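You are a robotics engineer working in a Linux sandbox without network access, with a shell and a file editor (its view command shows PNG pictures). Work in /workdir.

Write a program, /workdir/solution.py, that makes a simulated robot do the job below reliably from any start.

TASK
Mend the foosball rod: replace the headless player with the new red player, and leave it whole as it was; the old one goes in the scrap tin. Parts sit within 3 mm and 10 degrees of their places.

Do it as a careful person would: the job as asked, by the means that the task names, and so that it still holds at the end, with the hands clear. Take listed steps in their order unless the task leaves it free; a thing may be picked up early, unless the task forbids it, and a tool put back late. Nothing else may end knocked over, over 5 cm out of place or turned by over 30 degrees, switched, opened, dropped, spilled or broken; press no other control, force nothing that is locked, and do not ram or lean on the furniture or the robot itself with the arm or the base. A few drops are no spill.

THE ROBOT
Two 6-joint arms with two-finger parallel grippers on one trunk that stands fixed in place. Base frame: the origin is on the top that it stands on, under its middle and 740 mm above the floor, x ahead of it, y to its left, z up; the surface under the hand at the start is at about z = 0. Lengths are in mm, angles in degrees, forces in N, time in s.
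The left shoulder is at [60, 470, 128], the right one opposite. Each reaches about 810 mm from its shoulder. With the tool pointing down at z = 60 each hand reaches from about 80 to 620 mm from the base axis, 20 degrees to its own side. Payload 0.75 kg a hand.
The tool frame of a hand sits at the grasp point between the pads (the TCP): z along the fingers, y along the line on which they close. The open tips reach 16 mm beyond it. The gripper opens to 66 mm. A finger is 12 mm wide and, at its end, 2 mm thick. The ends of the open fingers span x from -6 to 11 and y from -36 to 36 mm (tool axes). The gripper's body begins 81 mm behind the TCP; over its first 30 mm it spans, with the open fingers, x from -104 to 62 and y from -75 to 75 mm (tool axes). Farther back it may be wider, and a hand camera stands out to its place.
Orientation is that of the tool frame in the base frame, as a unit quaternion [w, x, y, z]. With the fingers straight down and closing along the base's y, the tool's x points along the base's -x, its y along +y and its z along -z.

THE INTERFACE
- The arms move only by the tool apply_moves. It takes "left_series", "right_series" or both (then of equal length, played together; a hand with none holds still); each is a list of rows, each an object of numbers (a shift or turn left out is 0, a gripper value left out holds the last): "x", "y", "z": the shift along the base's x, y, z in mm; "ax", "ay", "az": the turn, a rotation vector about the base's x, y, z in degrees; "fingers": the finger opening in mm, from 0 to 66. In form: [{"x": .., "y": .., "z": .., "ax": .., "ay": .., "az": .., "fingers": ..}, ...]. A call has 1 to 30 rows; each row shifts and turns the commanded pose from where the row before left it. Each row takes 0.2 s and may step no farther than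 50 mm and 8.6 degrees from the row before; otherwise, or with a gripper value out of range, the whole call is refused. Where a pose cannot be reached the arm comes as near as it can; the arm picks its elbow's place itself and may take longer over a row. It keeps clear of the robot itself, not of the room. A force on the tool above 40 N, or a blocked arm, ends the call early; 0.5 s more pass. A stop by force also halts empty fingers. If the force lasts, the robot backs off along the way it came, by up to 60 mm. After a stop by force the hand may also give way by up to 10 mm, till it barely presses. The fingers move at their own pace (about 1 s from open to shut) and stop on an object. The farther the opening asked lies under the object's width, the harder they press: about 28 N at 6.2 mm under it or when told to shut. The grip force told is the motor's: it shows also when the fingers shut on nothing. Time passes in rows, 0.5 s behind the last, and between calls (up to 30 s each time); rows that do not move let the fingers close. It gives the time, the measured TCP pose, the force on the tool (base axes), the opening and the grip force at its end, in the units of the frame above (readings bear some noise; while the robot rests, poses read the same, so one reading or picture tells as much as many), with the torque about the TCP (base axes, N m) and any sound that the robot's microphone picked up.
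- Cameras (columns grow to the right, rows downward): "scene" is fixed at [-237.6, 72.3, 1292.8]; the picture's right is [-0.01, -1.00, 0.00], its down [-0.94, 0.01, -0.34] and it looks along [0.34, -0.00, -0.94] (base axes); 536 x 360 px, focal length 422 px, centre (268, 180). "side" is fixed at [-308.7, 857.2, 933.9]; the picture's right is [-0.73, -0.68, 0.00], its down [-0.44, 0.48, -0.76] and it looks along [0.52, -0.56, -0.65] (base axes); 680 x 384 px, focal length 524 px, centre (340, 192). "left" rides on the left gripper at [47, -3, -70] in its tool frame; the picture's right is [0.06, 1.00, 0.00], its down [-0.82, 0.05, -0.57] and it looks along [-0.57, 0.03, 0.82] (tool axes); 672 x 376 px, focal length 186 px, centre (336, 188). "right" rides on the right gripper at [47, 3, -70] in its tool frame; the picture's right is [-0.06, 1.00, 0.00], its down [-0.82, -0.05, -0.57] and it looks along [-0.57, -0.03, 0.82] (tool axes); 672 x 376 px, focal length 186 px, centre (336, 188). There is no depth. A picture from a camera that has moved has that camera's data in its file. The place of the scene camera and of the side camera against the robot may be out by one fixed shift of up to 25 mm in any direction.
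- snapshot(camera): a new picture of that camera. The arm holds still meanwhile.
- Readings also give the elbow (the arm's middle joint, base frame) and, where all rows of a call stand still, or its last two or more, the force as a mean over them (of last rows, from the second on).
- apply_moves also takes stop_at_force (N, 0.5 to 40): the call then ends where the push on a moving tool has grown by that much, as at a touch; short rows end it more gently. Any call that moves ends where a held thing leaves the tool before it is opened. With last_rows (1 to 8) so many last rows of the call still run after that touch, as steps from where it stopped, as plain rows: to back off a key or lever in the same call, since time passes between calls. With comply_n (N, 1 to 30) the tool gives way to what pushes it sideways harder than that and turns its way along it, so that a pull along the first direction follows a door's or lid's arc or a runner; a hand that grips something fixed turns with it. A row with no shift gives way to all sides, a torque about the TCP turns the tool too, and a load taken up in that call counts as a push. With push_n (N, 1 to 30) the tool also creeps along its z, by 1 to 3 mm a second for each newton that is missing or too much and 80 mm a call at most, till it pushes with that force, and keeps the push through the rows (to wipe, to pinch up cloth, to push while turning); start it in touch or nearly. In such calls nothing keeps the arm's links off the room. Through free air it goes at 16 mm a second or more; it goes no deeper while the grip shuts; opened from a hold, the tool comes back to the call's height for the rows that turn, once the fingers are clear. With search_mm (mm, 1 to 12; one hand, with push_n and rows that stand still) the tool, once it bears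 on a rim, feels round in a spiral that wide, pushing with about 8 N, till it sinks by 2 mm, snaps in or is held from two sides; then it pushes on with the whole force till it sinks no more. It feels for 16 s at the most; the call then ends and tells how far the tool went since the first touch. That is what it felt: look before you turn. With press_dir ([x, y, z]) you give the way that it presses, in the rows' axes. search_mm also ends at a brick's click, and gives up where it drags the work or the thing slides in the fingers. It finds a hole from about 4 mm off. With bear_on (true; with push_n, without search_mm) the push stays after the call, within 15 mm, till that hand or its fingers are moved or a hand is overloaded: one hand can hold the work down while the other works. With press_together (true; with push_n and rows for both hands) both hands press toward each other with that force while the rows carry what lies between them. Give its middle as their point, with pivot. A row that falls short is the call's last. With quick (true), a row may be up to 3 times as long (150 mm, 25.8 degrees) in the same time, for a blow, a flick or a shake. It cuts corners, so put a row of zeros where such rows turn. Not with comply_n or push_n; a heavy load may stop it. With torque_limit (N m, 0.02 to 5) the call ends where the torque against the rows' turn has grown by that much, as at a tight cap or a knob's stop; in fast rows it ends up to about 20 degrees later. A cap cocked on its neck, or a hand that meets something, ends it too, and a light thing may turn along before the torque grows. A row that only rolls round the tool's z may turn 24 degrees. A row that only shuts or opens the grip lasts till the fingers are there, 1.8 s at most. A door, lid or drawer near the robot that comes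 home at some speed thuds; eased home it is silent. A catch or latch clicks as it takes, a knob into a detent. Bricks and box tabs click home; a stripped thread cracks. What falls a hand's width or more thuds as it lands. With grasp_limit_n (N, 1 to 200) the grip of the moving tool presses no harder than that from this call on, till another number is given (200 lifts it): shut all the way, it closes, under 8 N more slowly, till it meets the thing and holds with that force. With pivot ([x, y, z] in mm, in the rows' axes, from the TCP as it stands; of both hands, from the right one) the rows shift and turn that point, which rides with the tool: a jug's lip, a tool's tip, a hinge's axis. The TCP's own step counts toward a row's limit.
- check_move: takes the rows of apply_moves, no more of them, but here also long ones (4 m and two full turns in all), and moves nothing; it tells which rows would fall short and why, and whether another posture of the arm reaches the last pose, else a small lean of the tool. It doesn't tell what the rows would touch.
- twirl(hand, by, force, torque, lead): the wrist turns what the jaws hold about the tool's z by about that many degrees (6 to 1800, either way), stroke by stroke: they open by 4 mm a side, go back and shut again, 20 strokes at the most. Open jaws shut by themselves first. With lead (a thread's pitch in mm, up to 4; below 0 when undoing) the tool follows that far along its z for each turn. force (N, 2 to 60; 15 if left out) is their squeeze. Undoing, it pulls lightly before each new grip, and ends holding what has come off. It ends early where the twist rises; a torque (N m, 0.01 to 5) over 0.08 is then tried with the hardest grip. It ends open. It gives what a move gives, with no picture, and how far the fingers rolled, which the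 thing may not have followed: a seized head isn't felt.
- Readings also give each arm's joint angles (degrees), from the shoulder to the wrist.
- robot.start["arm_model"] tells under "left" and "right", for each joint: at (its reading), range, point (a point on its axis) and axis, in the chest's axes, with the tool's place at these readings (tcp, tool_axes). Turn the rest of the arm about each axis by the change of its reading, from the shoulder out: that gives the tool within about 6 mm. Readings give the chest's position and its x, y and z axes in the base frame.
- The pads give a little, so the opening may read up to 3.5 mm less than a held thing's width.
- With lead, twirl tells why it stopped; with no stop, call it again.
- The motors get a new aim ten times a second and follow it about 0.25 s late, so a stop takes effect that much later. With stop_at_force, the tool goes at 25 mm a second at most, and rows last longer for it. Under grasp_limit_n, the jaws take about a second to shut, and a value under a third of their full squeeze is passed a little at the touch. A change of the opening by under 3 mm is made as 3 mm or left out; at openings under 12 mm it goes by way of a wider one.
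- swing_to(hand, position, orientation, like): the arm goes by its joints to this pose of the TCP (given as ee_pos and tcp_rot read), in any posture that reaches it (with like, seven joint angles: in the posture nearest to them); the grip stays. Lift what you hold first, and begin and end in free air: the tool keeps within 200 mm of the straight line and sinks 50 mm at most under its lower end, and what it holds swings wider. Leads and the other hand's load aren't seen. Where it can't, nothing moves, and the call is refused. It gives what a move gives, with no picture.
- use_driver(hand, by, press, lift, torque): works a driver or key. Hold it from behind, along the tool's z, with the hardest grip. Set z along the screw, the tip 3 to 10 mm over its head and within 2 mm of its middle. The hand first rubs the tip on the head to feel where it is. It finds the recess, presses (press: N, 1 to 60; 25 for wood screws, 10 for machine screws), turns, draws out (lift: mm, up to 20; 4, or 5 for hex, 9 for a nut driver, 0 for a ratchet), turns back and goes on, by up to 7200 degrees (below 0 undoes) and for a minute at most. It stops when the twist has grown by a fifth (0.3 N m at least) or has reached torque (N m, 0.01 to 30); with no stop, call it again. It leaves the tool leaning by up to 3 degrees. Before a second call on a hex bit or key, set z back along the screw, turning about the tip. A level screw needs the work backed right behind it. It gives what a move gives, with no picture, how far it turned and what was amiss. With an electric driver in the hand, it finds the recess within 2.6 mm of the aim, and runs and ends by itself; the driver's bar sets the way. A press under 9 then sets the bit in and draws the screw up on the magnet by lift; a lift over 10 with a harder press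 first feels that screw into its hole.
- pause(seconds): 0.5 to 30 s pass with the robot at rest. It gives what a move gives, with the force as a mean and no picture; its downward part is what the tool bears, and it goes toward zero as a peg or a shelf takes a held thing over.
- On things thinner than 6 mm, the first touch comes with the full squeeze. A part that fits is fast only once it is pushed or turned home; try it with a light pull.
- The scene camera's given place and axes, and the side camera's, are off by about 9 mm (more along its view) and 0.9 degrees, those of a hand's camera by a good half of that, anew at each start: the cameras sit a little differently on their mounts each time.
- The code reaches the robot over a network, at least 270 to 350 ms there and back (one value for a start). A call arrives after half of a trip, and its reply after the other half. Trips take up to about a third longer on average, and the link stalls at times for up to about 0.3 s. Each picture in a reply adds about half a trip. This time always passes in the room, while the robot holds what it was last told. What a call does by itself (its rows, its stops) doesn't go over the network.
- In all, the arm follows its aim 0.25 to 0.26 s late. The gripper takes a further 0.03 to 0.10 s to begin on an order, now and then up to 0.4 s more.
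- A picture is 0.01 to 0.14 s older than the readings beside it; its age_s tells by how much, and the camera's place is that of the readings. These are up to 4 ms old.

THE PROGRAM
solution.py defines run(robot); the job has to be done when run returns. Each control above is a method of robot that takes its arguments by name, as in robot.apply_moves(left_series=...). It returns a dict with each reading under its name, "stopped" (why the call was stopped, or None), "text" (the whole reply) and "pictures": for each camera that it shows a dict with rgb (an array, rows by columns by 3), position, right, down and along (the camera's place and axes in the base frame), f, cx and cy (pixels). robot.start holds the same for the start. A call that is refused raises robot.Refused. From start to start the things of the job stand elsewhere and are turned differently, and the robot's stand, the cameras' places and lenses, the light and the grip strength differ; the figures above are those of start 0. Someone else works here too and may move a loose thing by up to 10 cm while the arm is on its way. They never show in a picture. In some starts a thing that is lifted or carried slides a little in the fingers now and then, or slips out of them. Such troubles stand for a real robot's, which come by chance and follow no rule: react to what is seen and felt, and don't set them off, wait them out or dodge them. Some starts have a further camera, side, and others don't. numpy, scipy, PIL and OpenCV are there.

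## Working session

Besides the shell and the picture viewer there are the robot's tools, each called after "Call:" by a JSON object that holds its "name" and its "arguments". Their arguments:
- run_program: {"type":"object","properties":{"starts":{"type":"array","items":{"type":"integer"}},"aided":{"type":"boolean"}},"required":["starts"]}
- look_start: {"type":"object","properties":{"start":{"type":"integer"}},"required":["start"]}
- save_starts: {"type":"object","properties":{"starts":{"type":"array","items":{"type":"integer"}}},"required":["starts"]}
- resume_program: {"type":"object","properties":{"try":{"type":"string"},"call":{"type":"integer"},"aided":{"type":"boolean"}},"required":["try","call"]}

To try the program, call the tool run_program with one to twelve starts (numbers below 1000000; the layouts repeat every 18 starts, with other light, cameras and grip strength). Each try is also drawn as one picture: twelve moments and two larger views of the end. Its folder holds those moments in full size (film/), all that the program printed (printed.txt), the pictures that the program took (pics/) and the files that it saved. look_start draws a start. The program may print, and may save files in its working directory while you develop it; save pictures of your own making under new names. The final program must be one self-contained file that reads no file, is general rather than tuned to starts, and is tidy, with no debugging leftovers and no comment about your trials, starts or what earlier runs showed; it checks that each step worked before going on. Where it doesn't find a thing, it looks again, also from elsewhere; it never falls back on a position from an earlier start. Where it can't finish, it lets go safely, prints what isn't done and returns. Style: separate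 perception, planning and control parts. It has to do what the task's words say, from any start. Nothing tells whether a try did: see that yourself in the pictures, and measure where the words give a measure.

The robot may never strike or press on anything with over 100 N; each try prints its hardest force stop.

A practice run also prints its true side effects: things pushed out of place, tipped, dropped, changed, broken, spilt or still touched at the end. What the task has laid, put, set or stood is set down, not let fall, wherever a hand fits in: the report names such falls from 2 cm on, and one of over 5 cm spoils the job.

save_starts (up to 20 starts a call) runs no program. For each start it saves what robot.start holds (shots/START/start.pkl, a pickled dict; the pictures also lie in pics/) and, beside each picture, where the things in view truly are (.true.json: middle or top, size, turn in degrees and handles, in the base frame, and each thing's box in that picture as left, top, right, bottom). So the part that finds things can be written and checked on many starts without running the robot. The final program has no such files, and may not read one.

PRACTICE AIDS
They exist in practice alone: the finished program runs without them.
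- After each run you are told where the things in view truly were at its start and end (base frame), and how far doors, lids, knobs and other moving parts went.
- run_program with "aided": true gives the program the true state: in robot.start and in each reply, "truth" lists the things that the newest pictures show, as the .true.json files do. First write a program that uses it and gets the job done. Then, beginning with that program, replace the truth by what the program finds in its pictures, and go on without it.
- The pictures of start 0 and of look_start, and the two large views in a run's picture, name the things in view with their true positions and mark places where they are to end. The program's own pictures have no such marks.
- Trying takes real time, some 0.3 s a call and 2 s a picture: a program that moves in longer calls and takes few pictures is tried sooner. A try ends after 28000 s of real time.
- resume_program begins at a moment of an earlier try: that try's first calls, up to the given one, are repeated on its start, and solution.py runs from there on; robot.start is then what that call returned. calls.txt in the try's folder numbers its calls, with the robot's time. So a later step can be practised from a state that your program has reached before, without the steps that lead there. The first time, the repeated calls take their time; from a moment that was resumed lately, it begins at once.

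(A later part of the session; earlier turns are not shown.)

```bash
            self.q = q

    def send(self, aims, fingers=None, rest=0, **options):
        """Plays a series of aims, a row each."""
        rows = []
        for aim in aims:
            step = step_between(self.aim, aim)
            count = max(1, int(np.ceil(max(norm(step[:3]) / 49, norm(step[3:]) / 8.4))))
            rows += [dict(zip(("x", "y", "z", "ax", "ay", "az"), map(float, step / count))) for _ in range(count)]
            self.aim = aim
        rows += [{"x": 0.0} for _ in range(rest)]
        if fingers is not None:
            rows[0]["fingers"] = float(fingers)
        for first in range(0, len(rows), 30):
            reply = self.robot.apply_moves(**{self.side + "_series": rows[first:first + 30]}, **options)
            self.note(reply)
            if reply["stopped"]:
                self.aim, self.friction = self.pose.copy(), Friction()
                raise Setback(f"the arm stopped: {reply['stopped']}")

    def follow(self, path, learn=True, **options):
        """Runs through the joint angles of path, one set a row."""
        q_aim = self.kin.inverse(self.aim, self.q)
        q_aim = self.q.copy() if q_aim is None else q_aim
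        leads = np.linspace(self.friction.lead(path[0]), self.friction.lead(path[-1]), len(path))
        last, way, run, aims = self.q.copy(), np.zeros(6), np.zeros(6), []
        for q, lead in zip(path, leads):
            change = q - last
            moves = (np.abs(change) > 0.04) | (change * way > 0)
            run = np.where(moves, np.abs(change) + run * (change * way > 0), run)
            way, last = np.where(moves, np.sign(change), way), np.where(moves, q, last)
            q_aim = np.where(moves, q + np.where(way > 0, lead[0], lead[1]), q_aim)
            aims.append(self.kin.forward(q_aim))
        self.send(aims, rest=1, **options)
        if learn:
            self.friction.learn(self.q, way, q_aim - self.q, run)

    @staticmethod
    def shares(rows, ease):
        """The shares of a way that is so many rows long at which its rows end."""
        ends = [rows - left for left in ((0.6, 0.2) if ease else ()) if left < 0.7 * rows] + [rows]
        return np.r_[np.linspace(0, ends[0], int(np.ceil(ends[0])) + 1)[1:-1], ends] / rows

    def line(self, goal, pace, **options):
        """Goes straight to a pose, at most pace mm a row. Wrist joints that would only stick are left alone."""
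        step, q, path = step_between(self.pose, goal), self.q, []
        poses = [stepped(self.pose, step * share)
                 for share in self.shares(max(norm(step[:3]) / pace, norm(step[3:]) / 7, 0.01), pace > 6)]
        for T in poses:
            q = self.kin.inverse(T, q)
            if q is None or self.kin.margin(q) < 1:
                raise Setback("a pose is out of the arm's reach")
            path.append(q)
        idle = np.abs(np.array(path) - self.q).max(axis=0) < self.STICKS
        for q, T in zip(path, poses):
            q[idle] = self.q[idle]
            now, J, _ = self.kin.chain(q)
            q[:3] += np.linalg.solve(J[:3, :3], T[:3, 3] - now[:3, 3])
        self.follow(path, **options)

    def sweep(self, postures, **options):
        """Goes by its joints through these postures, slowing at each."""
        path, last = [], self.q
        for q in postures:
            poses = [self.kin.forward(between) for between in np.linspace(last, q, 9)]
            steps = np.array([step_between(a, b) for a, b in zip(poses, poses[1:])])
            rows = 8 * max(np.linalg.norm(steps[:, :3], axis=1).max() / 38, np.linalg.norm(steps[:, 3:], axis=1).max() / 7.5)
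            path += [last + (q - last) * share for share in self.shares(max(rows, 0.01), True)]
            last = q
        self.follow(path, **options)


class Hand:
    """Moves the hand in the true frame, and keeps track of what it holds."""

    def __init__(self, arm, calibration, planner):
        self.arm, self.calibration, self.planner, self.held = arm, calibration, planner, None

    def pose(self):
        return self.calibration.true(self.arm.pose, self.arm.q)

    def miss(self, goal):
        return self.pose()[:3, 3] - goal[:3, 3]

    def move(self, goal, pace=20.0, **options):
        self.arm.line(self.calibration.reading(goal, self.arm.q)[0], pace, **options)

    def travel(self, goal, fingers=None):
        """Goes to a pose by a free way."""
        kin, start = self.arm.kin, self.pose()
        space = self.planner.space(max(self.arm.gap, fingers or 0), self.held)
        q = kin.inverse(start, self.arm.q)
        route = space.route(start, self.arm.q if q is None else q, goal)
        self.arm.sweep([self.calibration.reading(kin.forward(q), q)[1] for q in route], fingers=fingers)

    def touch_down(self, goal, deepest):
        """Lowers the hand to a pose, and below it till it bears on something. Returns its height over the pose."""
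        self.move(raised(goal, 7), 14, learn=self.held is None or not self.over_rod())
        for z in np.r_[2.0, np.arange(-1.5, -deepest - 0.1, -2.5)]:
            self.move(raised(goal, z), 4, learn=False)
            if z < 0 and self.miss(goal)[2] - z > 1.8:
                break
        return self.miss(goal)[2]

    def over_rod(self):
        return norm((self.pose() @ self.held.in_hand)[:2, 3] - self.planner.bench.stand[:2, 3]) < 8

    def fingers(self, gap):
        self.arm.send([], fingers=gap, rest=3)

    def holds(self, part):
        return -3.5 < self.arm.gap - part.kind.width < 1.5
E
cat > src/g_job.py <<'E'


# ======================================================================
# The job
# ======================================================================

def squared(H):
    """A part's pose in the hand once the fingers have centred and straightened it."""
    z = H[:3, 2] * [1, 0, 1] / norm(H[[0, 2], 2])
    x = np.cross([0, 1, 0], z)
    x *= 1 if x @ H[:3, 0] > 0 else -1
    return pose(H[:3, 3] * [1, 0, 1], np.c_[x, np.cross(z, x), z])


class Job:
    """Strips the rod down to the headless player, scraps that, and builds the rod up with the new one."""

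    def __init__(self, robot):
        views = [View(picture) for picture in robot.start["pictures"].values()]
        self.rough = sorted(filter(None, map(spot_stand, views)), key=lambda seen: -seen.merit)
        side = "right" if self.rough and self.rough[0].pose[1, 3] < 0 else "left"
        self.arm = Arm(robot, side)
        self.calibration = Calibration(self.arm.kin)
        self.eye = Eye(robot, self.arm, self.calibration)
        self.planner = Planner(self.arm.kin, Bench(self.rough[0].pose if self.rough else pose([0, 0, -1000])))
        self.hand = Hand(self.arm, self.calibration, self.planner)
        self.bench, self.open_steps = None, ["find the rod, the new player and the tin"]

    def do(self):
        self.meet_stand()
        self.survey()
        bench = self.bench
        old = next(part for part in bench.stack if part.kind is HEADLESS)
        above = bench.stack[bench.stack.index(old) + 1:]
        steps = [(f"take the {part.name} off", part, self.park) for part in reversed(above)]
        steps += [("put the headless player in the tin", old, self.scrap)]
        steps += [(f"put the {part.name} on", part, self.fit) for part in [bench.new, *above]]
        self.open_steps = [name for name, _, _ in steps] + ["press the cap home", "check the rod"]
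        for _, part, deliver in steps:
            self.bring(part, deliver)
            self.open_steps.pop(0)
        self.press_home(above[-1])
        self.open_steps.pop(0)
        self.inspect()
        self.open_steps.pop(0)

    # ---- Getting to know the table

    def meet_stand(self):
        guesses = [self.planner.lookout(seen.pose[:3, 3], heading(seen.pose[:3, 0]) + np.array([0, 45, -45]))
                   for seen in self.rough]
        for lookout in itertools.chain(guesses, self.planner.lookouts([])):
            if lookout is not None:
                self.hand.travel(lookout)
                self.views = [self.eye.first, self.eye.snapshot()]
                if self.eye.meet_stand(self.views[1]):
                    self.bench = self.planner.bench = self.eye.bench
                    return
        raise Trouble("the rod is nowhere to be seen")

    def survey(self):
        """Looks at the stand from several sides, which calibrates the hand and shows the table round it."""
        bench, eye = self.bench, self.eye
        for turn, z in ((-45, 300), (90, 320), (45, 295), (0, 285)):
            lookout = self.planner.lookout(bench.stand[:3, 3], [self.planner.yaw() + turn], (z, 290))
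            if lookout is not None:
                self.hand.travel(lookout)
                self.views.append(eye.look(rough=True))
        if sum(view.anchored for view in self.views[2:]) < 2:
            raise Trouble("the rod does not look as it should")
        bench.shift(self.calibration.recentre())
        views = [eye.place_camera(view) for view in self.views]

        if not eye.see_tin(views[1:]):
            for lookout in self.planner.lookouts(eye.hints(lambda view: [spot_tin(view, bench.rod())])):
                self.hand.travel(lookout)
                if eye.see_tin([eye.look()]):
                    break
            else:
                raise Trouble("the scrap tin is nowhere to be seen")
        bench.chart([(view, view.fingers + bench.rod()) for view in views])
        seen = best_of([seen for view in views for seen in spot_parts(view, PLAYER, eye.known(view))], 0.66)
        if seen:
            bench.new.pose, bench.new.place = seen.pose, "table"
        else:
            self.search(bench.new)

    def search(self, part):
        """Looks for a lost part: round its last place, where the fixed cameras hint, and then all over."""
        eye, bench = self.eye, self.bench
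        part.place = None

        def lookouts():
            last = part.middle()
            for turn in (0, 90, -70):
                yield self.planner.lookout(last, self.planner.yaw() + turn + np.array([0, 30, -30]), (290, 240))
            known = bench.rod() + bench.beside_rod()
            yield from self.planner.lookouts(eye.hints(lambda view: spot_parts(view, part.kind, known)), (290, 240))

        for lookout in lookouts():
            if lookout is not None:
                self.hand.travel(lookout, fingers=66)
                view = eye.look()
                if eye.see_on_table(view, part):
                    return
                if part.was_over_rod and eye.see_on_rod(view, part, np.arange(bench.next_seat(), ROD_TOP, 6)):
                    return
        raise Trouble(f"the {part.name} is nowhere to be seen")

    # ---- Moving one part

    def bring(self, part, deliver):
        """Takes a part and delivers it, starting over after each setback."""
        self.shunned = []
        for attempt in range(9):
            try:
                if part.place is None:
                    self.search(part)
                if part.place != "hand":
                    self.take(part)
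                if deliver(part):
                    return
            except Setback as setback:
                print(f"{part.name}: {setback}")
                self.recover(part)
        raise Trouble(f"the {part.name} does not get to its place")

    def recover(self, part):
        """Finds out whether the part is still held, and gets the hand into free air."""
        hand = self.hand
        self.arm.send([], rest=2)
        if part.place == "hand":
            part.pose = hand.pose() @ part.in_hand
            part.was_over_rod = hand.over_rod()
            if not hand.holds(part):
                hand.held, part.place = None, None
        if hand.held is None:
            hand.fingers(part.kind.width + Planner.SPARE)
        self.rise()

    def rise(self):
        """Goes straight up till fingers and load are over the rod, or over the parts on the table."""
        hand = self.hand
        now = hand.pose()
        lowest = apply(now, TIP * UP)
        if hand.held is not None:
            lowest = apply(now @ hand.held.in_hand, hand.held.kind.corners)
            lowest = np.r_[apply(now @ hand.held.in_hand, [0, 0, 0])[:2], lowest[:, 2].min()]
        at_rod = norm(lowest[:2] - self.bench.stand[:2, 3]) < 30
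        capped = self.bench.stack[-1].place == "rod"
        height = (ROD_TOP + (30 if capped else 22) if at_rod else 55) - lowest[2]
        if height > 3:
            threaded = at_rod and hand.held is not None
            hand.move(raised(now, height), 12 if threaded else 20, learn=not threaded)

    def take(self, part):
        hand, eye, kind = self.hand, self.eye, part.kind
        on_rod = part.place == "rod"
        if on_rod:
            grip, gap = self.planner.grip_on_rod(part), kind.width + Planner.SPARE
        else:
            grips = self.planner.grips_on_table(part)
            if not grips:
                raise Trouble(f"the hand has no room to take the {part.name}")
            grip, gap = grips[part.failed_grips % len(grips)]
        tips = apply(grip, TIP * UP)[2]
        top = apply(part.pose, kind.corners)[:, 2].max()
        planned, relative = part.pose, inv(part.pose) @ grip

        def look_at_part():
            view = eye.look(rough=on_rod and kind is HEADLESS)
            seen = eye.see_on_rod(view, part, [planned[2, 3]]) if on_rod else eye.see_on_table(view, part)
            if not seen:
                part.place, part.was_over_rod = None, on_rod
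                raise Setback("it is not where it was")
            change = step_between(planned, part.pose)
            if kind.round and part.upright() and planned[2, 2] > 0.9:
                part.pose, change[3:] = pose(part.pose[:3, 3], planned[:3, :3]), 0
            if norm(change[:3]) > 14 or norm(change[3:]) > 12:
                raise Setback("it has moved")
            return grip if on_rod else part.pose @ relative

        hand.travel(raised(grip, max(top, ROD_TOP if on_rod else 28) + 24 - tips), fingers=gap)
        goal = look_at_part()
        part.failed_grips += 1
        if not on_rod:
            hand.move(raised(goal, top + 5 - tips), 12)
            goal = look_at_part()
        hand.move(goal, 12 if on_rod else 6)
        goal = look_at_part()
        if norm(hand.miss(goal)) > 2.5:
            hand.move(goal, 4)
        in_hand = squared(inv(hand.pose()) @ part.pose)
        hand.fingers(0)
        if not hand.holds(part):
            raise Setback("the fingers have missed it")
        part.in_hand, part.place, part.failed_grips, hand.held = in_hand, "hand", 0, part
        eye.see_held(eye.snapshot(), part, (1.2, 0.7, 0.7, 0.2, 0.4, 0.01 if kind.round else 0.7))
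        self.rise()

    def check_held(self, view, part):
        if not self.hand.holds(part):
            raise Setback("it has slipped out")
        return self.eye.see_held(view, part, (1.0, 0.7, 1.2, 0.2, 1.2, 0.01 if part.kind.round else 0.7))

    def let_go(self, part, place, spare=Planner.SPARE):
        part.pose = self.hand.pose() @ part.in_hand
        self.hand.fingers(part.kind.width + spare)
        self.hand.held, part.place = None, place
        self.rise()

    def park(self, part):
        """Stands the held part on the table."""
        hand, eye = self.hand, self.eye
        spot = self.planner.parking(part, self.shunned)
        hand.travel(raised(spot, 55) @ inv(part.in_hand))
        view = eye.look()
        self.check_held(view, part)
        if not eye.sees_bare(view, spot, part):
            self.shunned.append(spot[:3, 3])
            raise Setback("its place on the table is taken")
        hand.touch_down(spot @ inv(part.in_hand), 9)
        self.let_go(part, "table")
        part.pose = pose(part.pose[:3, 3] * [1, 1, 0], spin(heading(part.pose[:3, 0])))
        if not eye.see_on_table(eye.look(), part):
            part.place, part.was_over_rod = None, False
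            self.search(part)
        return part.place == "table"

    def scrap(self, part):
        """Sets the held part down in the tin."""
        hand, eye = self.hand, self.eye
        goal = self.planner.scrapping(part)
        hand.travel(raised(goal, 45))
        self.check_held(eye.look(), part)
        hand.touch_down(goal, 11)
        self.let_go(part, "tin", 12)
        return True

    def fit(self, part):
        """Threads the held part on the rod and lowers it to its seat."""
        hand, eye, bench = self.hand, self.eye, self.bench
        if part.in_hand[2, 2] > -0.99:
            self.park(part)
            return False
        stand = bench.stand
        if part.kind.round and part.in_hand[0, 0] > 0:
            part.in_hand = part.in_hand @ pose(R=spin(180))

        def with_part_at(z):
            return raised(stand, z) @ inv(part.in_hand)

        hand.travel(with_part_at(ROD_TOP + 24))
        self.thread(part, with_part_at)
        seat = bench.next_seat()
        goal = with_part_at(seat)
        goal = at_height(goal, max(goal[2, 3], LOWEST_ON_ROD))
        hand.touch_down(goal, min(6.5, goal[2, 3] - LOWEST_ON_ROD + 1.5))
        self.let_go(part, None)
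        view = eye.look()
        if not eye.see_on_rod(view, part, np.arange(seat, ROD_TOP, 6)):
            part.was_over_rod = True
            raise Setback("it is not on the rod")
        return part.pose[2, 3] < seat + (8 if part.kind is CAP else 3)

    def thread(self, part, with_part_at):
        """Gets the tip of the rod into the bore of the held part."""
        hand, eye = self.hand, self.eye
        for attempt in range(5):
            self.check_held(eye.look(), part)
            for z in (14, 8, 3):
                hand.move(with_part_at(ROD_TOP + z), 4)
            bore = (hand.pose() @ part.in_hand)[:2, 3] - self.bench.stand[:2, 3]
            if norm(bore) < 1.4 + 0.3 * attempt:
                for z in (-2, -5, -8):
                    hand.move(with_part_at(ROD_TOP + z), 3, learn=False)
                    if hand.miss(with_part_at(ROD_TOP + z))[2] > 4:
                        break
                self.check_held(eye.snapshot(), part)
                if part.pose[2, 3] < ROD_TOP - 5:
                    return
            hand.move(with_part_at(ROD_TOP + 24), 8)
        raise Setback("it does not go on the rod")

    # ---- Finishing

    def press_home(self, cap):
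        hand = self.hand
        goal = holding(apply(cap.pose, cap.kind.height * UP), self.planner.yaw())
        hand.move(raised(goal, 12), fingers=8)
        hand.move(raised(goal, 5), 4)
        for z in (0, -4, -8):
            hand.move(raised(goal, z), 4, learn=False)
        hand.move(raised(goal, 30), fingers=40, learn=False)
        self.eye.see_on_rod(self.eye.look(), cap, [STACK[-1][2]])

    def inspect(self):
        lookout = self.planner.lookout(self.bench.stand[:3, 3], [self.planner.yaw() + 45])
        self.hand.travel(lookout, fingers=66)
        if not self.eye.look().anchored:
            raise Trouble("the rod does not look whole")


def run(robot):
    job = Job(robot)
    try:
        job.do()
    except (Setback, Trouble, robot.Refused) as trouble:
        print(f"Stopped, as {trouble}. Not done: {'; '.join(job.open_steps)}.")
E
python3 - <<'E'
s=open('/workdir/src/a_geom.py').read()
s=s.replace('import cv2\n','import itertools\n\nimport cv2\n');open('/workdir/src/a_geom.py','w').write(s)
s=open('/workdir/src/b_shapes.py').read()
s=s.replace('''ROD_TOP = 240.5
''','''ROD_TOP = 240.5
LOWEST_ON_ROD = ROD_TOP - 79.0  # an upright hand's palm meets the rod below this
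''')
s=s.replace('''WHOLE_ROD =''','''VICE_SKIN = skin(VICE)
WHOLE_ROD =''')
s+='''TIN_RIM = lattice(np.linspace(-75, 75, 19), np.linspace(-55, 55, 15), (12, 28))
TIN_RIM = TIN_RIM[(np.abs(TIN_RIM[:, :2]) == TIN_SIZE[:2] / 2).any(axis=1)]
'''
open('/workdir/src/b_shapes.py','w').write(s)
s=open('/workdir/src/c_vision.py').read()
s=s.replace('''        self.score, self.shown = sketch.score(), sketch.shown
''','''        self.score, self.shown = sketch.score(), sketch.shown
        self.body = sketch.agreement(np.eye(4)[None])[0, 0]
''')
open('/workdir/src/c_vision.py','w').write(s)
s=open('/workdir/src/d_world.py').read()
s=s.replace('''        self.in_hand = None
''','''        self.in_hand, self.was_over_rod, self.failed_grips = None, False, 0
''')
s=s.replace('''    def see_tin(self, views):''','''    def sees_bare(self, view, spot, part):
        """Whether the table is bare where a part is to stand, as far as the picture shows."""
        low, high = part.kind.corners.min(axis=0) - 12, part.kind.corners.max(axis=0) + 12
        points = apply(spot, lattice(np.arange(low[0], high[0], 4), np.arange(low[1], high[1], 4), [0]))
        points = points[view.shows(points, self.known(view))]
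        return len(points) < 10 or sample(view.mask("wood"), view.project(points)[None]).mean() > 0.7

    def see_tin(self, views):''')
open('/workdir/src/d_world.py','w').write(s)
E
cat > dev/t15.py <<'E'
exec(open('/workdir/dev/load.py').read())
st=start(0);kin=Kinematics(st['arm_model']['left'],pose(st['chest position']))
def desc(T):
    return '(%4d %4d %3d y%4d l%3d)'%(*T[:3,3],wrap(heading(T[:3,1])-90),np.degrees(np.arcsin(T[2,0]))*-1)
for s in range(18):
    cap,new,tin=truth(s);t=time.time()
    b=Bench(pose([*cap['centre'][:2],0],spin(-90)));b.tin=pose([*tin['top'][:2],0],spin(-90));b.bare[:]=True
    b.new.pose=pose([*new['centre'][:2],0],spin(new['yaw']))@pose([12,0,0]);b.new.place='table'
    pl=Planner(kin,b);line='%2d '%s
    for p in b.stack[:3:-1]:
        g=pl.grip_on_rod(p);p.in_hand=inv(g)@p.pose;p.place='hand';T=pl.parking(p)
        a=raised(g,ROD_TOP+22-p.pose[2,3]);r=pl.space(20,p).route(a,kin.solve(a),raised(T,55)@inv(p.in_hand))
        p.pose=T;p.place='table';line+='(%d %d)%d '%(*(T[:2,3]-b.stand[:2,3]),len(r))
    p=b.stack[3];g=pl.grip_on_rod(p);line+=' room %d '%pl.space(40,but=p).room_above(g,130);p.in_hand=inv(g)@p.pose;p.place='hand'
    try:
        T=pl.scrapping(p);a=raised(g,ROD_TOP+22-p.pose[2,3]);r=pl.space(20,p).route(a,kin.solve(a),raised(T,45));line+=desc(T)+'%d r%d'%(len(r),pl.space(30,p).room_at(T))
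    except Setback as e: line+=str(e)
    p.place='tin'
    gs=pl.grips_on_table(b.new);line+=' new yaw %d '%new['yaw']+' '.join(desc(g)[14:]+'r%d'%pl.space(gap,but=b.new).room_above(g,55) for g,gap in gs[:2])
    print(line,'%.1f'%(time.time()-t),flush=True)
E
export OMP_NUM_THREADS=1 OPENBLAS_NUM_THREADS=1; python3 dev/t15.py
```

```text
 0 (120 60)2 (-160 40)3 (100 -60)2 (-100 100)3  room 12 ( 192 -154  28 y -33 l 34)2 r8 new yaw 155  y 155 l  0)r15  y -25 l  0)r15 4.7
 1 (-100 -80)2 (-20 -120)3 (-120 20)2 (60 120)3  room 12 ( 302  -82  28 y -66 l 34)2 r14 new yaw 74  y  74 l  0)r19  y-105 l  0)r19 7.2
 2 (-120 20)3 (60 120)2 (120 20)2 (-60 120)3  room 12 ( 291 -155  28 y -40 l 35)2 r13 new yaw 160  y 160 l  0)r26  y -20 l  0)r27 5.1
 3 (120 80)2 (-160 40)3 (-80 120)2 (60 120)3  room 12 ( 192 -154  28 y -33 l 34)2 r8 new yaw -51  y -51 l  0)r51  y 129 l  0)r38 4.4
 4 (100 100)3 (-100 -80)3 (120 0)2 (-60 120)3  room 12 ( 291 -105  28 y -38 l 35)2 r13 new yaw -19  y -19 l  0)r16  y 161 l  0)r56 6.1
 5 (-120 20)3 (120 20)3 (-80 120)2 (-60 -100)2  room 12 ( 291 -155  28 y -40 l 35)2 r13 new yaw 30  y-150 l  0)r25  y  30 l-14)r25 4.8
 6 (-100 -80)3 (120 40)4 (-120 20)2 (-20 -120)2  room 12 ( 302  -82  28 y -66 l 34)2 r14 new yaw 38  y  38 l-14)r20  y  38 l-28)r31 6.8
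 7 (-100 -80)3 (120 40)3 (-120 20)2 (-20 -120)2  room 12 ( 302  -82  28 y -66 l 34)2 r14 new yaw 1  y   1 l  0)r60  y-179 l  0)r60 5.6
 8 (-100 -80)2 (120 40)3 (-120 20)2 (-20 -120)2  room 12 ( 302  -82  28 y -66 l 34)2 r14 new yaw 173  y 173 l  0)r23  y  -7 l  0)r23 5.9
 9 (-120 20)3 (60 120)3 (120 20)2 (-60 120)2  room 12 ( 291 -155  28 y -40 l 35)2 r13 new yaw -156  y-156 l  0)r56  y  24 l  0)r56 5.9
10 (120 60)3 (-160 40)2 (-80 120)2 (60 120)3  room 12 ( 192 -154  28 y -33 l 34)2 r8 new yaw 36  y  36 l  0)r54  y-144 l  0)r54 6.3
11 (-100 -80)2 (120 0)2 (-120 20)3 (-20 -120)2  room 12 ( 302  -82  28 y -66 l 34)2 r14 new yaw -106  y-105 l 14)r33  y-105 l 28)r39 5.4
12 (120 60)2 (-160 40)3 (100 -60)2 (60 120)3  room 12 ( 192 -154  28 y -33 l 34)2 r8 new yaw 38  y  38 l  0)r29  y-142 l  0)r29 6.1
13 (-100 -80)2 (120 40)3 (80 140)2 (-20 -120)3  room 12 ( 302  -82  28 y -66 l 34)2 r14 new yaw -69  y -69 l  0)r60  y 111 l  0)r30 6.8
14 (-100 -80)2 (120 40)2 (-120 20)2 (-20 -120)2  room 12 ( 302  -82  28 y -66 l 34)2 r14 new yaw -76  y -76 l  0)r60  y 104 l  0)r60 6.5
15 (120 60)3 (-160 40)3 (100 -60)2 (80 120)2  room 12 ( 192 -154  28 y -33 l 34)2 r8 new yaw -50  y -50 l  0)r28  y 130 l  0)r24 6.9
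16 (120 60)2 (-120 20)2 (120 -20)2 (60 120)2  room 12 ( 257 -128  28 y -43 l 35)2 r12 new yaw 78  y  58 l 39)r13  y  58 l-14)r8 7.2
17 (-100 -80)2 (120 40)2 (-120 20)3 (-20 -120)2  room 12 ( 302  -82  28 y -66 l 34)2 r14 new yaw -25  y -25 l 14)r8  y -25 l 28)r9 4.6
```

```bash
cd /workdir; wc -l src/*.py; cat src/a_geom.py src/b_shapes.py
```

```text
  163 src/a_geom.py
  148 src/b_shapes.py
  409 src/c_vision.py
  203 src/d_world.py
  235 src/e_plan.py
  174 src/f_control.py
  309 src/g_job.py
 1641 total
"""Mend the foosball rod: swap the headless player for the new one.

Lengths are in mm and angles in degrees; poses are 4 x 4 matrices.
"""
import itertools

import cv2
import numpy as np
from scipy.linalg import block_diag
from scipy.sparse.csgraph import dijkstra
from scipy.spatial import ConvexHull
from scipy.spatial.transform import Rotation


class Setback(Exception):
    """A step has not worked, and may be tried again."""


class Trouble(Exception):
    """The job cannot be finished."""


RANDOM = np.random.default_rng(0)


# ======================================================================
# Geometry
# ======================================================================

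UP = np.array([0.0, 0.0, 1.0])


def pose(p=(0, 0, 0), R=None):
    T = np.eye(4)
    T[:3, 3] = p
    if R is not None:
        T[:3, :3] = R
    return T


def inv(T):
    return pose(-T[:3, :3].T @ T[:3, 3], T[:3, :3].T)


def apply(T, points):
    return np.asarray(points, float) @ T[:3, :3].T + T[:3, 3]


def rot(vector):
    return Rotation.from_rotvec(np.array(vector, float), degrees=True).as_matrix()


def rotvec(R):
    return Rotation.from_matrix(R).as_rotvec(degrees=True)


def spin(angle):
    return rot([0, 0, angle])


def wrap(angle):
    return (angle + 180.0) % 360.0 - 180.0


def heading(vector):
    return float(np.degrees(np.arctan2(vector[1], vector[0])))


def norm(vector):
    return float(np.linalg.norm(vector))


def shifted(T, shift):
    return pose(T[:3, 3] + shift, T[:3, :3])


def raised(T, height):
    return shifted(T, height * UP)


def at_height(T, z):
    return raised(T, z - T[2, 3])


def step_between(A, B):
    """The shift and the turn, in the outer axes, that take pose A to pose B."""
    return np.r_[B[:3, 3] - A[:3, 3], rotvec(B[:3, :3] @ A[:3, :3].T)]


def stepped(T, step):
    return pose(T[:3, 3] + step[:3], rot(step[3:]) @ T[:3, :3])


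def motion_about(frame, step):
    """The motion that shifts and turns frame by a step in its own axes."""
    return frame @ pose(step[:3], rot(step[3:])) @ inv(frame)


def cross_matrix(v):
    return np.array([[0, -v[2], v[1]], [v[2], 0, -v[0]], [-v[1], v[0], 0]])


def tool_axes(yaw, lean=0.0):
    """Fingers down, the camera looking towards yaw; the tips lean that way too."""
    return spin(yaw) @ rot([0, -lean, 0]) @ np.diag([-1.0, 1.0, -1.0])


class Kinematics:
    """The six working joints of one arm, in the base frame."""

    JOINTS = [0, 1, 3, 4, 5, 6]

    def __init__(self, model, chest):
        self.zero = np.array(model["at"])[self.JOINTS]
        self.limits = np.array(model["range"])[self.JOINTS]
        self.points = apply(chest, np.array(model["point"])[self.JOINTS])
        axes = np.array(model["axis"])[self.JOINTS] @ chest[:3, :3].T
        self.axes = axes / np.linalg.norm(axes, axis=1, keepdims=True)
        tool = Rotation.from_matrix(np.array(model["tool_axes"]).T).as_matrix()
        self.tool = chest @ pose(model["tcp"], tool)
        self.shoulder, elbow, wrist = self.points[[1, 2, 4]]
        self.wrist = apply(inv(self.tool), wrist)
        self.reach = 0.98 * (norm(elbow - self.shoulder) + norm(wrist - elbow))

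    def chain(self, q):
        """The tool's pose, its Jacobian (per degree) and a point of each joint."""
        turns = Rotation.from_rotvec(self.axes * (q - self.zero)[:, None], degrees=True)
        T, axes, points = np.eye(4), [], []
        for axis, point, R in zip(self.axes, self.points, turns.as_matrix()):
            axes.append(T[:3, :3] @ axis)
            points.append(apply(T, point))
            T = T @ pose(point - R @ point, R)
        T = T @ self.tool
        axes, points = np.array(axes), np.array(points)
        return T, np.vstack([np.radians(np.cross(axes, T[:3, 3] - points)).T, axes.T]), points

    def forward(self, q):
        return self.chain(q)[0]

    def inverse(self, T, seed):
        """The joint angles near seed that give pose T, or None."""
        q = np.array(seed, float)
        for _ in range(40):
            now, J, _ = self.chain(q)
            miss = step_between(now, T)
            if np.abs(miss).max() < 0.002:
                return q
            change = np.linalg.solve(J.T @ J + 1e-5 * np.eye(6), J.T @ miss)
            q += change * min(1.0, 20.0 / np.abs(change).max())
        return None

    def solve(self, T):
        """The joint angles for pose T with the elbow up, well within their ranges, or None."""
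        out = apply(T, self.wrist) - self.shoulder
        if norm(out) > self.reach:
            return None
        roll = wrap(heading(T[:3, 1]) - 90 - heading(out))
        q = self.inverse(T, [-heading(out), 0, 80, 0, 90, roll])
        return q if q is not None and self.margin(q) > 6 and q[4] > 8 else None

    def margin(self, q):
        """How far the nearest joint is from the end of its range."""
        return float(np.minimum(q - self.limits[:, 0], self.limits[:, 1] - q).min())


# ======================================================================
# Shapes
# ======================================================================

COLOURS = {"wood": (175, 135, 85), "red": (165, 46, 36), "white": (205, 195, 175), "black": (42, 38, 35),
           "yellow": (195, 160, 32), "blue": (50, 85, 120), "steel": (190, 185, 180), "grey": (62, 60, 58),
           "skin": (200, 145, 100), "handle": (130, 90, 45), "mirror": (125, 120, 112), "tin": (140, 135, 125)}


class Solid:
    """A convex piece of one colour. A rough one only hides what lies behind it."""

    def __init__(self, points, colour, rough=False, planes=None):
        self.points, self.colour, self.rough = np.asarray(points, float), colour, rough
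        if planes is None:
            planes = np.unique(ConvexHull(self.points).equations.round(5), axis=0)
        self.planes = planes
        self.middle = self.points.mean(axis=0)
        self.radius = np.linalg.norm(self.points - self.middle, axis=1).max()

    def moved(self, T):
        normals = self.planes[:, :3] @ T[:3, :3].T
        planes = np.c_[normals, self.planes[:, 3] - normals @ T[:3, 3]]
        return Solid(apply(T, self.points), self.colour, self.rough, planes)

    def skin(self, spacing):
        """Points on and just under the surface."""
        low, high = self.points.min(axis=0), self.points.max(axis=0)
        grid = lattice(*(np.linspace(a, b, int((b - a) / spacing) + 2) for a, b in zip(low, high)))
        outside = (grid @ self.planes[:, :3].T + self.planes[:, 3]).max(axis=1)
        return grid[(outside < 1.5) & (outside > -spacing / 2)]


def lattice(*axes):
    return np.stack(np.meshgrid(*axes, indexing="ij"), axis=-1).reshape(-1, len(axes)).astype(float)


def placed(solids, T):
    return [solid.moved(T) for solid in solids]


def skin(solids, spacing=8.0):
    return np.vstack([solid.skin(spacing) for solid in solids])


def block(low, high, colour, rounding=0.0, rough=False):
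    low, high = np.array(low, float), np.array(high, float)
    signs = lattice((-1, 1), (-1, 1), (-1, 1))
    ways = (signs[1:] + 1) / 2
    ways /= np.linalg.norm(ways, axis=1, keepdims=True)
    corner = (high - low) / 2 - rounding + rounding * ways
    return Solid(np.unique(((low + high) / 2 + signs[:, None] * corner).reshape(-1, 3), axis=0), colour, rough)


def turned(profile, colour, at=(0, 0, 0), sides=24, rough=False):
    """A solid of revolution about z, from (radius, z) pairs."""
    a = np.arange(sides) * 2 * np.pi / sides
    rings = [np.c_[r * np.cos(a), r * np.sin(a), np.full(sides, z)] for r, z in profile]
    return Solid(np.vstack(rings) + at, colour, rough)


def dome(middle, radius, start, colour):
    """The part of a ball that lies beyond latitude start, its pole towards x."""
    angles = np.radians(np.linspace(start, 90, 7))
    ball = turned(zip(radius * np.cos(angles), radius * np.sin(angles)), colour, sides=16)
    return ball.moved(pose(middle, rot([0, 90, 0])))


TIP = 16.0  # how far the fingers reach beyond the tool's point
WEDGE = np.array([(4.95, 0, TIP), (4.95, 1.5, TIP), (-4.95, 0, TIP), (-4.95, 1.5, TIP), (13.2, 19.6, -25),
                  (-26.8, 6.06, -45), (14, 6.06, -45), (-8, 19.6, -25), (0, 30, -45)])
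KNUCKLE = np.array([(11, 14, -10), (14, 50, -22), (22, 50, -40), (22, 6, -35), (-26, 5.5, -42), (-17, 50, -30),
                    (-10, 14, -10), (-35, 7, -70), (-25, 60, -70), (25, 60, -60), (25, 7, -60)])
FINGERS = {side: [Solid(WEDGE * [1, side, 1], "black"), Solid(KNUCKLE * [1, side, 1], "black", rough=True)]
           for side in (-1, 1)}


def fingers_at(gap):
    return [solid.moved(pose([0, side * gap / 2, 0])) for side in (-1, 1) for solid in FINGERS[side]]


def figure(head):
    """A player: its bore is the z axis, its underside z = 0, its head towards x."""
    solids = [block((-14, -9.3, 0), (10.8, 9.3, 28), "red", 1),
              block((-28, -7.4, 4), (-12, 7.4, 24), "white", 2.5),
              block((-49, -4.85, 8.55), (-26, 4.85, 19.45), "red", 2),
              block((-57, -6.75, 0.2), (-47.3, 6.75, 27.8), "black", 1.5)]
    if head:
        solids += [dome((22.8, 0, 14), 9.1, -90, "skin"), dome((22.8, 0, 14), 9.4, 19.7, "black")]
    return solids


def mouth(radius, z, colour="black", rough=False):
    """The opening of a round bore."""
    return turned([(radius, z - 0.05), (radius, z + 0.05)], colour, rough=rough)


class Kind:
    """One sort of part. The first solid is its body, with the bore along z.

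    tip is the height on it at which the fingers end, and topples are the
    turns that take it from upright to the other ways in which it can lie.
    """

    def __init__(self, solids, tip, topples):
        self.solids, self.tip, self.colour = solids, tip, solids[0].colour
        length, self.width, self.height = np.ptp(solids[0].points, axis=0)
        self.round = length < self.width + 1
        self.skin = skin(solids)
        self.corners = np.vstack([solid.points for solid in solids])
        self.middle = np.array([0, 0, self.height / 2])
        self.rests = [self.resting(rot(turn)) for turn in [(0, 0, 0), *topples]]

    def resting(self, R):
        """Its pose when it is turned by R and touches z = 0, its middle over the origin."""
        T = pose(-R @ self.middle, R)
        return raised(T, -apply(T, self.corners)[:, 2].min())


PLAYER = Kind(figure(True), 13.0, [(90, 0, 0)])
HEADLESS = Kind(figure(False), 11.0, [(90, 0, 0)])
SPACER = Kind([turned([(9.1, 0), (9.1, 26)], "white"), mouth(6.5, 26, rough=True), mouth(6.5, 0, rough=True)],
              8.0, [(0, 90, 0)])
BUFFER = Kind([turned([(12.35, 0), (12.35, 14)], "black"), mouth(6.2, 14, rough=True), mouth(6.2, 0, rough=True)],
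              4.0, [(0, 90, 0)])
CAP = Kind([turned([(10.35, 0), (10.35, 18.6), (7.6, 22)], "yellow"), mouth(5.7, 0)],
           6.0, [(0, 90, 0), (0, 180, 0)])

# The rod's axis is z, the table is z = 0 and the players' heads point towards x.
ROD_TOP = 240.5
LOWEST_ON_ROD = ROD_TOP - 79.0  # an upright hand's palm meets the rod below this
VICE = [block((-59.6, -44.5, 0), (59.6, 44.5, 7.35), "grey"),
        *(turned([(6.1, 0), (3.7, 2)], "steel", (x, y, 7.35), 12) for x in (-47.2, 47.2) for y in (-32, 32)),
        *(block((x - 9.3, -21.7, 7.35), (x + 9.3, 21.7, 39.6), "blue", 2) for x in (-20.3, 20.3)),
        turned([(14, 7), (14, 55), (10, 62)], "handle", rough=True),
        block((-4, -4, 62), (4, 4, ROD_TOP), "mirror", rough=True)]
STACK = [("lower buffer", BUFFER, 62.0), ("lowest player", PLAYER, 76.0), ("lower spacer", SPACER, 104.0),
         ("headless player", HEADLESS, 130.0), ("upper spacer", SPACER, 158.0), ("top player", PLAYER, 184.0),
         ("upper buffer", BUFFER, 212.0), ("end cap", CAP, 227.0)]
VICE_SKIN = skin(VICE)
WHOLE_ROD = VICE + [solid for _, kind, seat in STACK for solid in placed(kind.solids, pose(seat * UP))]

TIN_SIZE, TIN_FLOOR = np.array([150.0, 110.0, 28.0]), 4.0
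TIN = [block(TIN_SIZE * [-0.5, -0.5, 0], TIN_SIZE * [0.5, 0.5, 1], "tin", 6)]
TIN_RIM = lattice(np.linspace(-75, 75, 19), np.linspace(-55, 55, 15), (12, 28))
TIN_RIM = TIN_RIM[(np.abs(TIN_RIM[:, :2]) == TIN_SIZE[:2] / 2).any(axis=1)]
```

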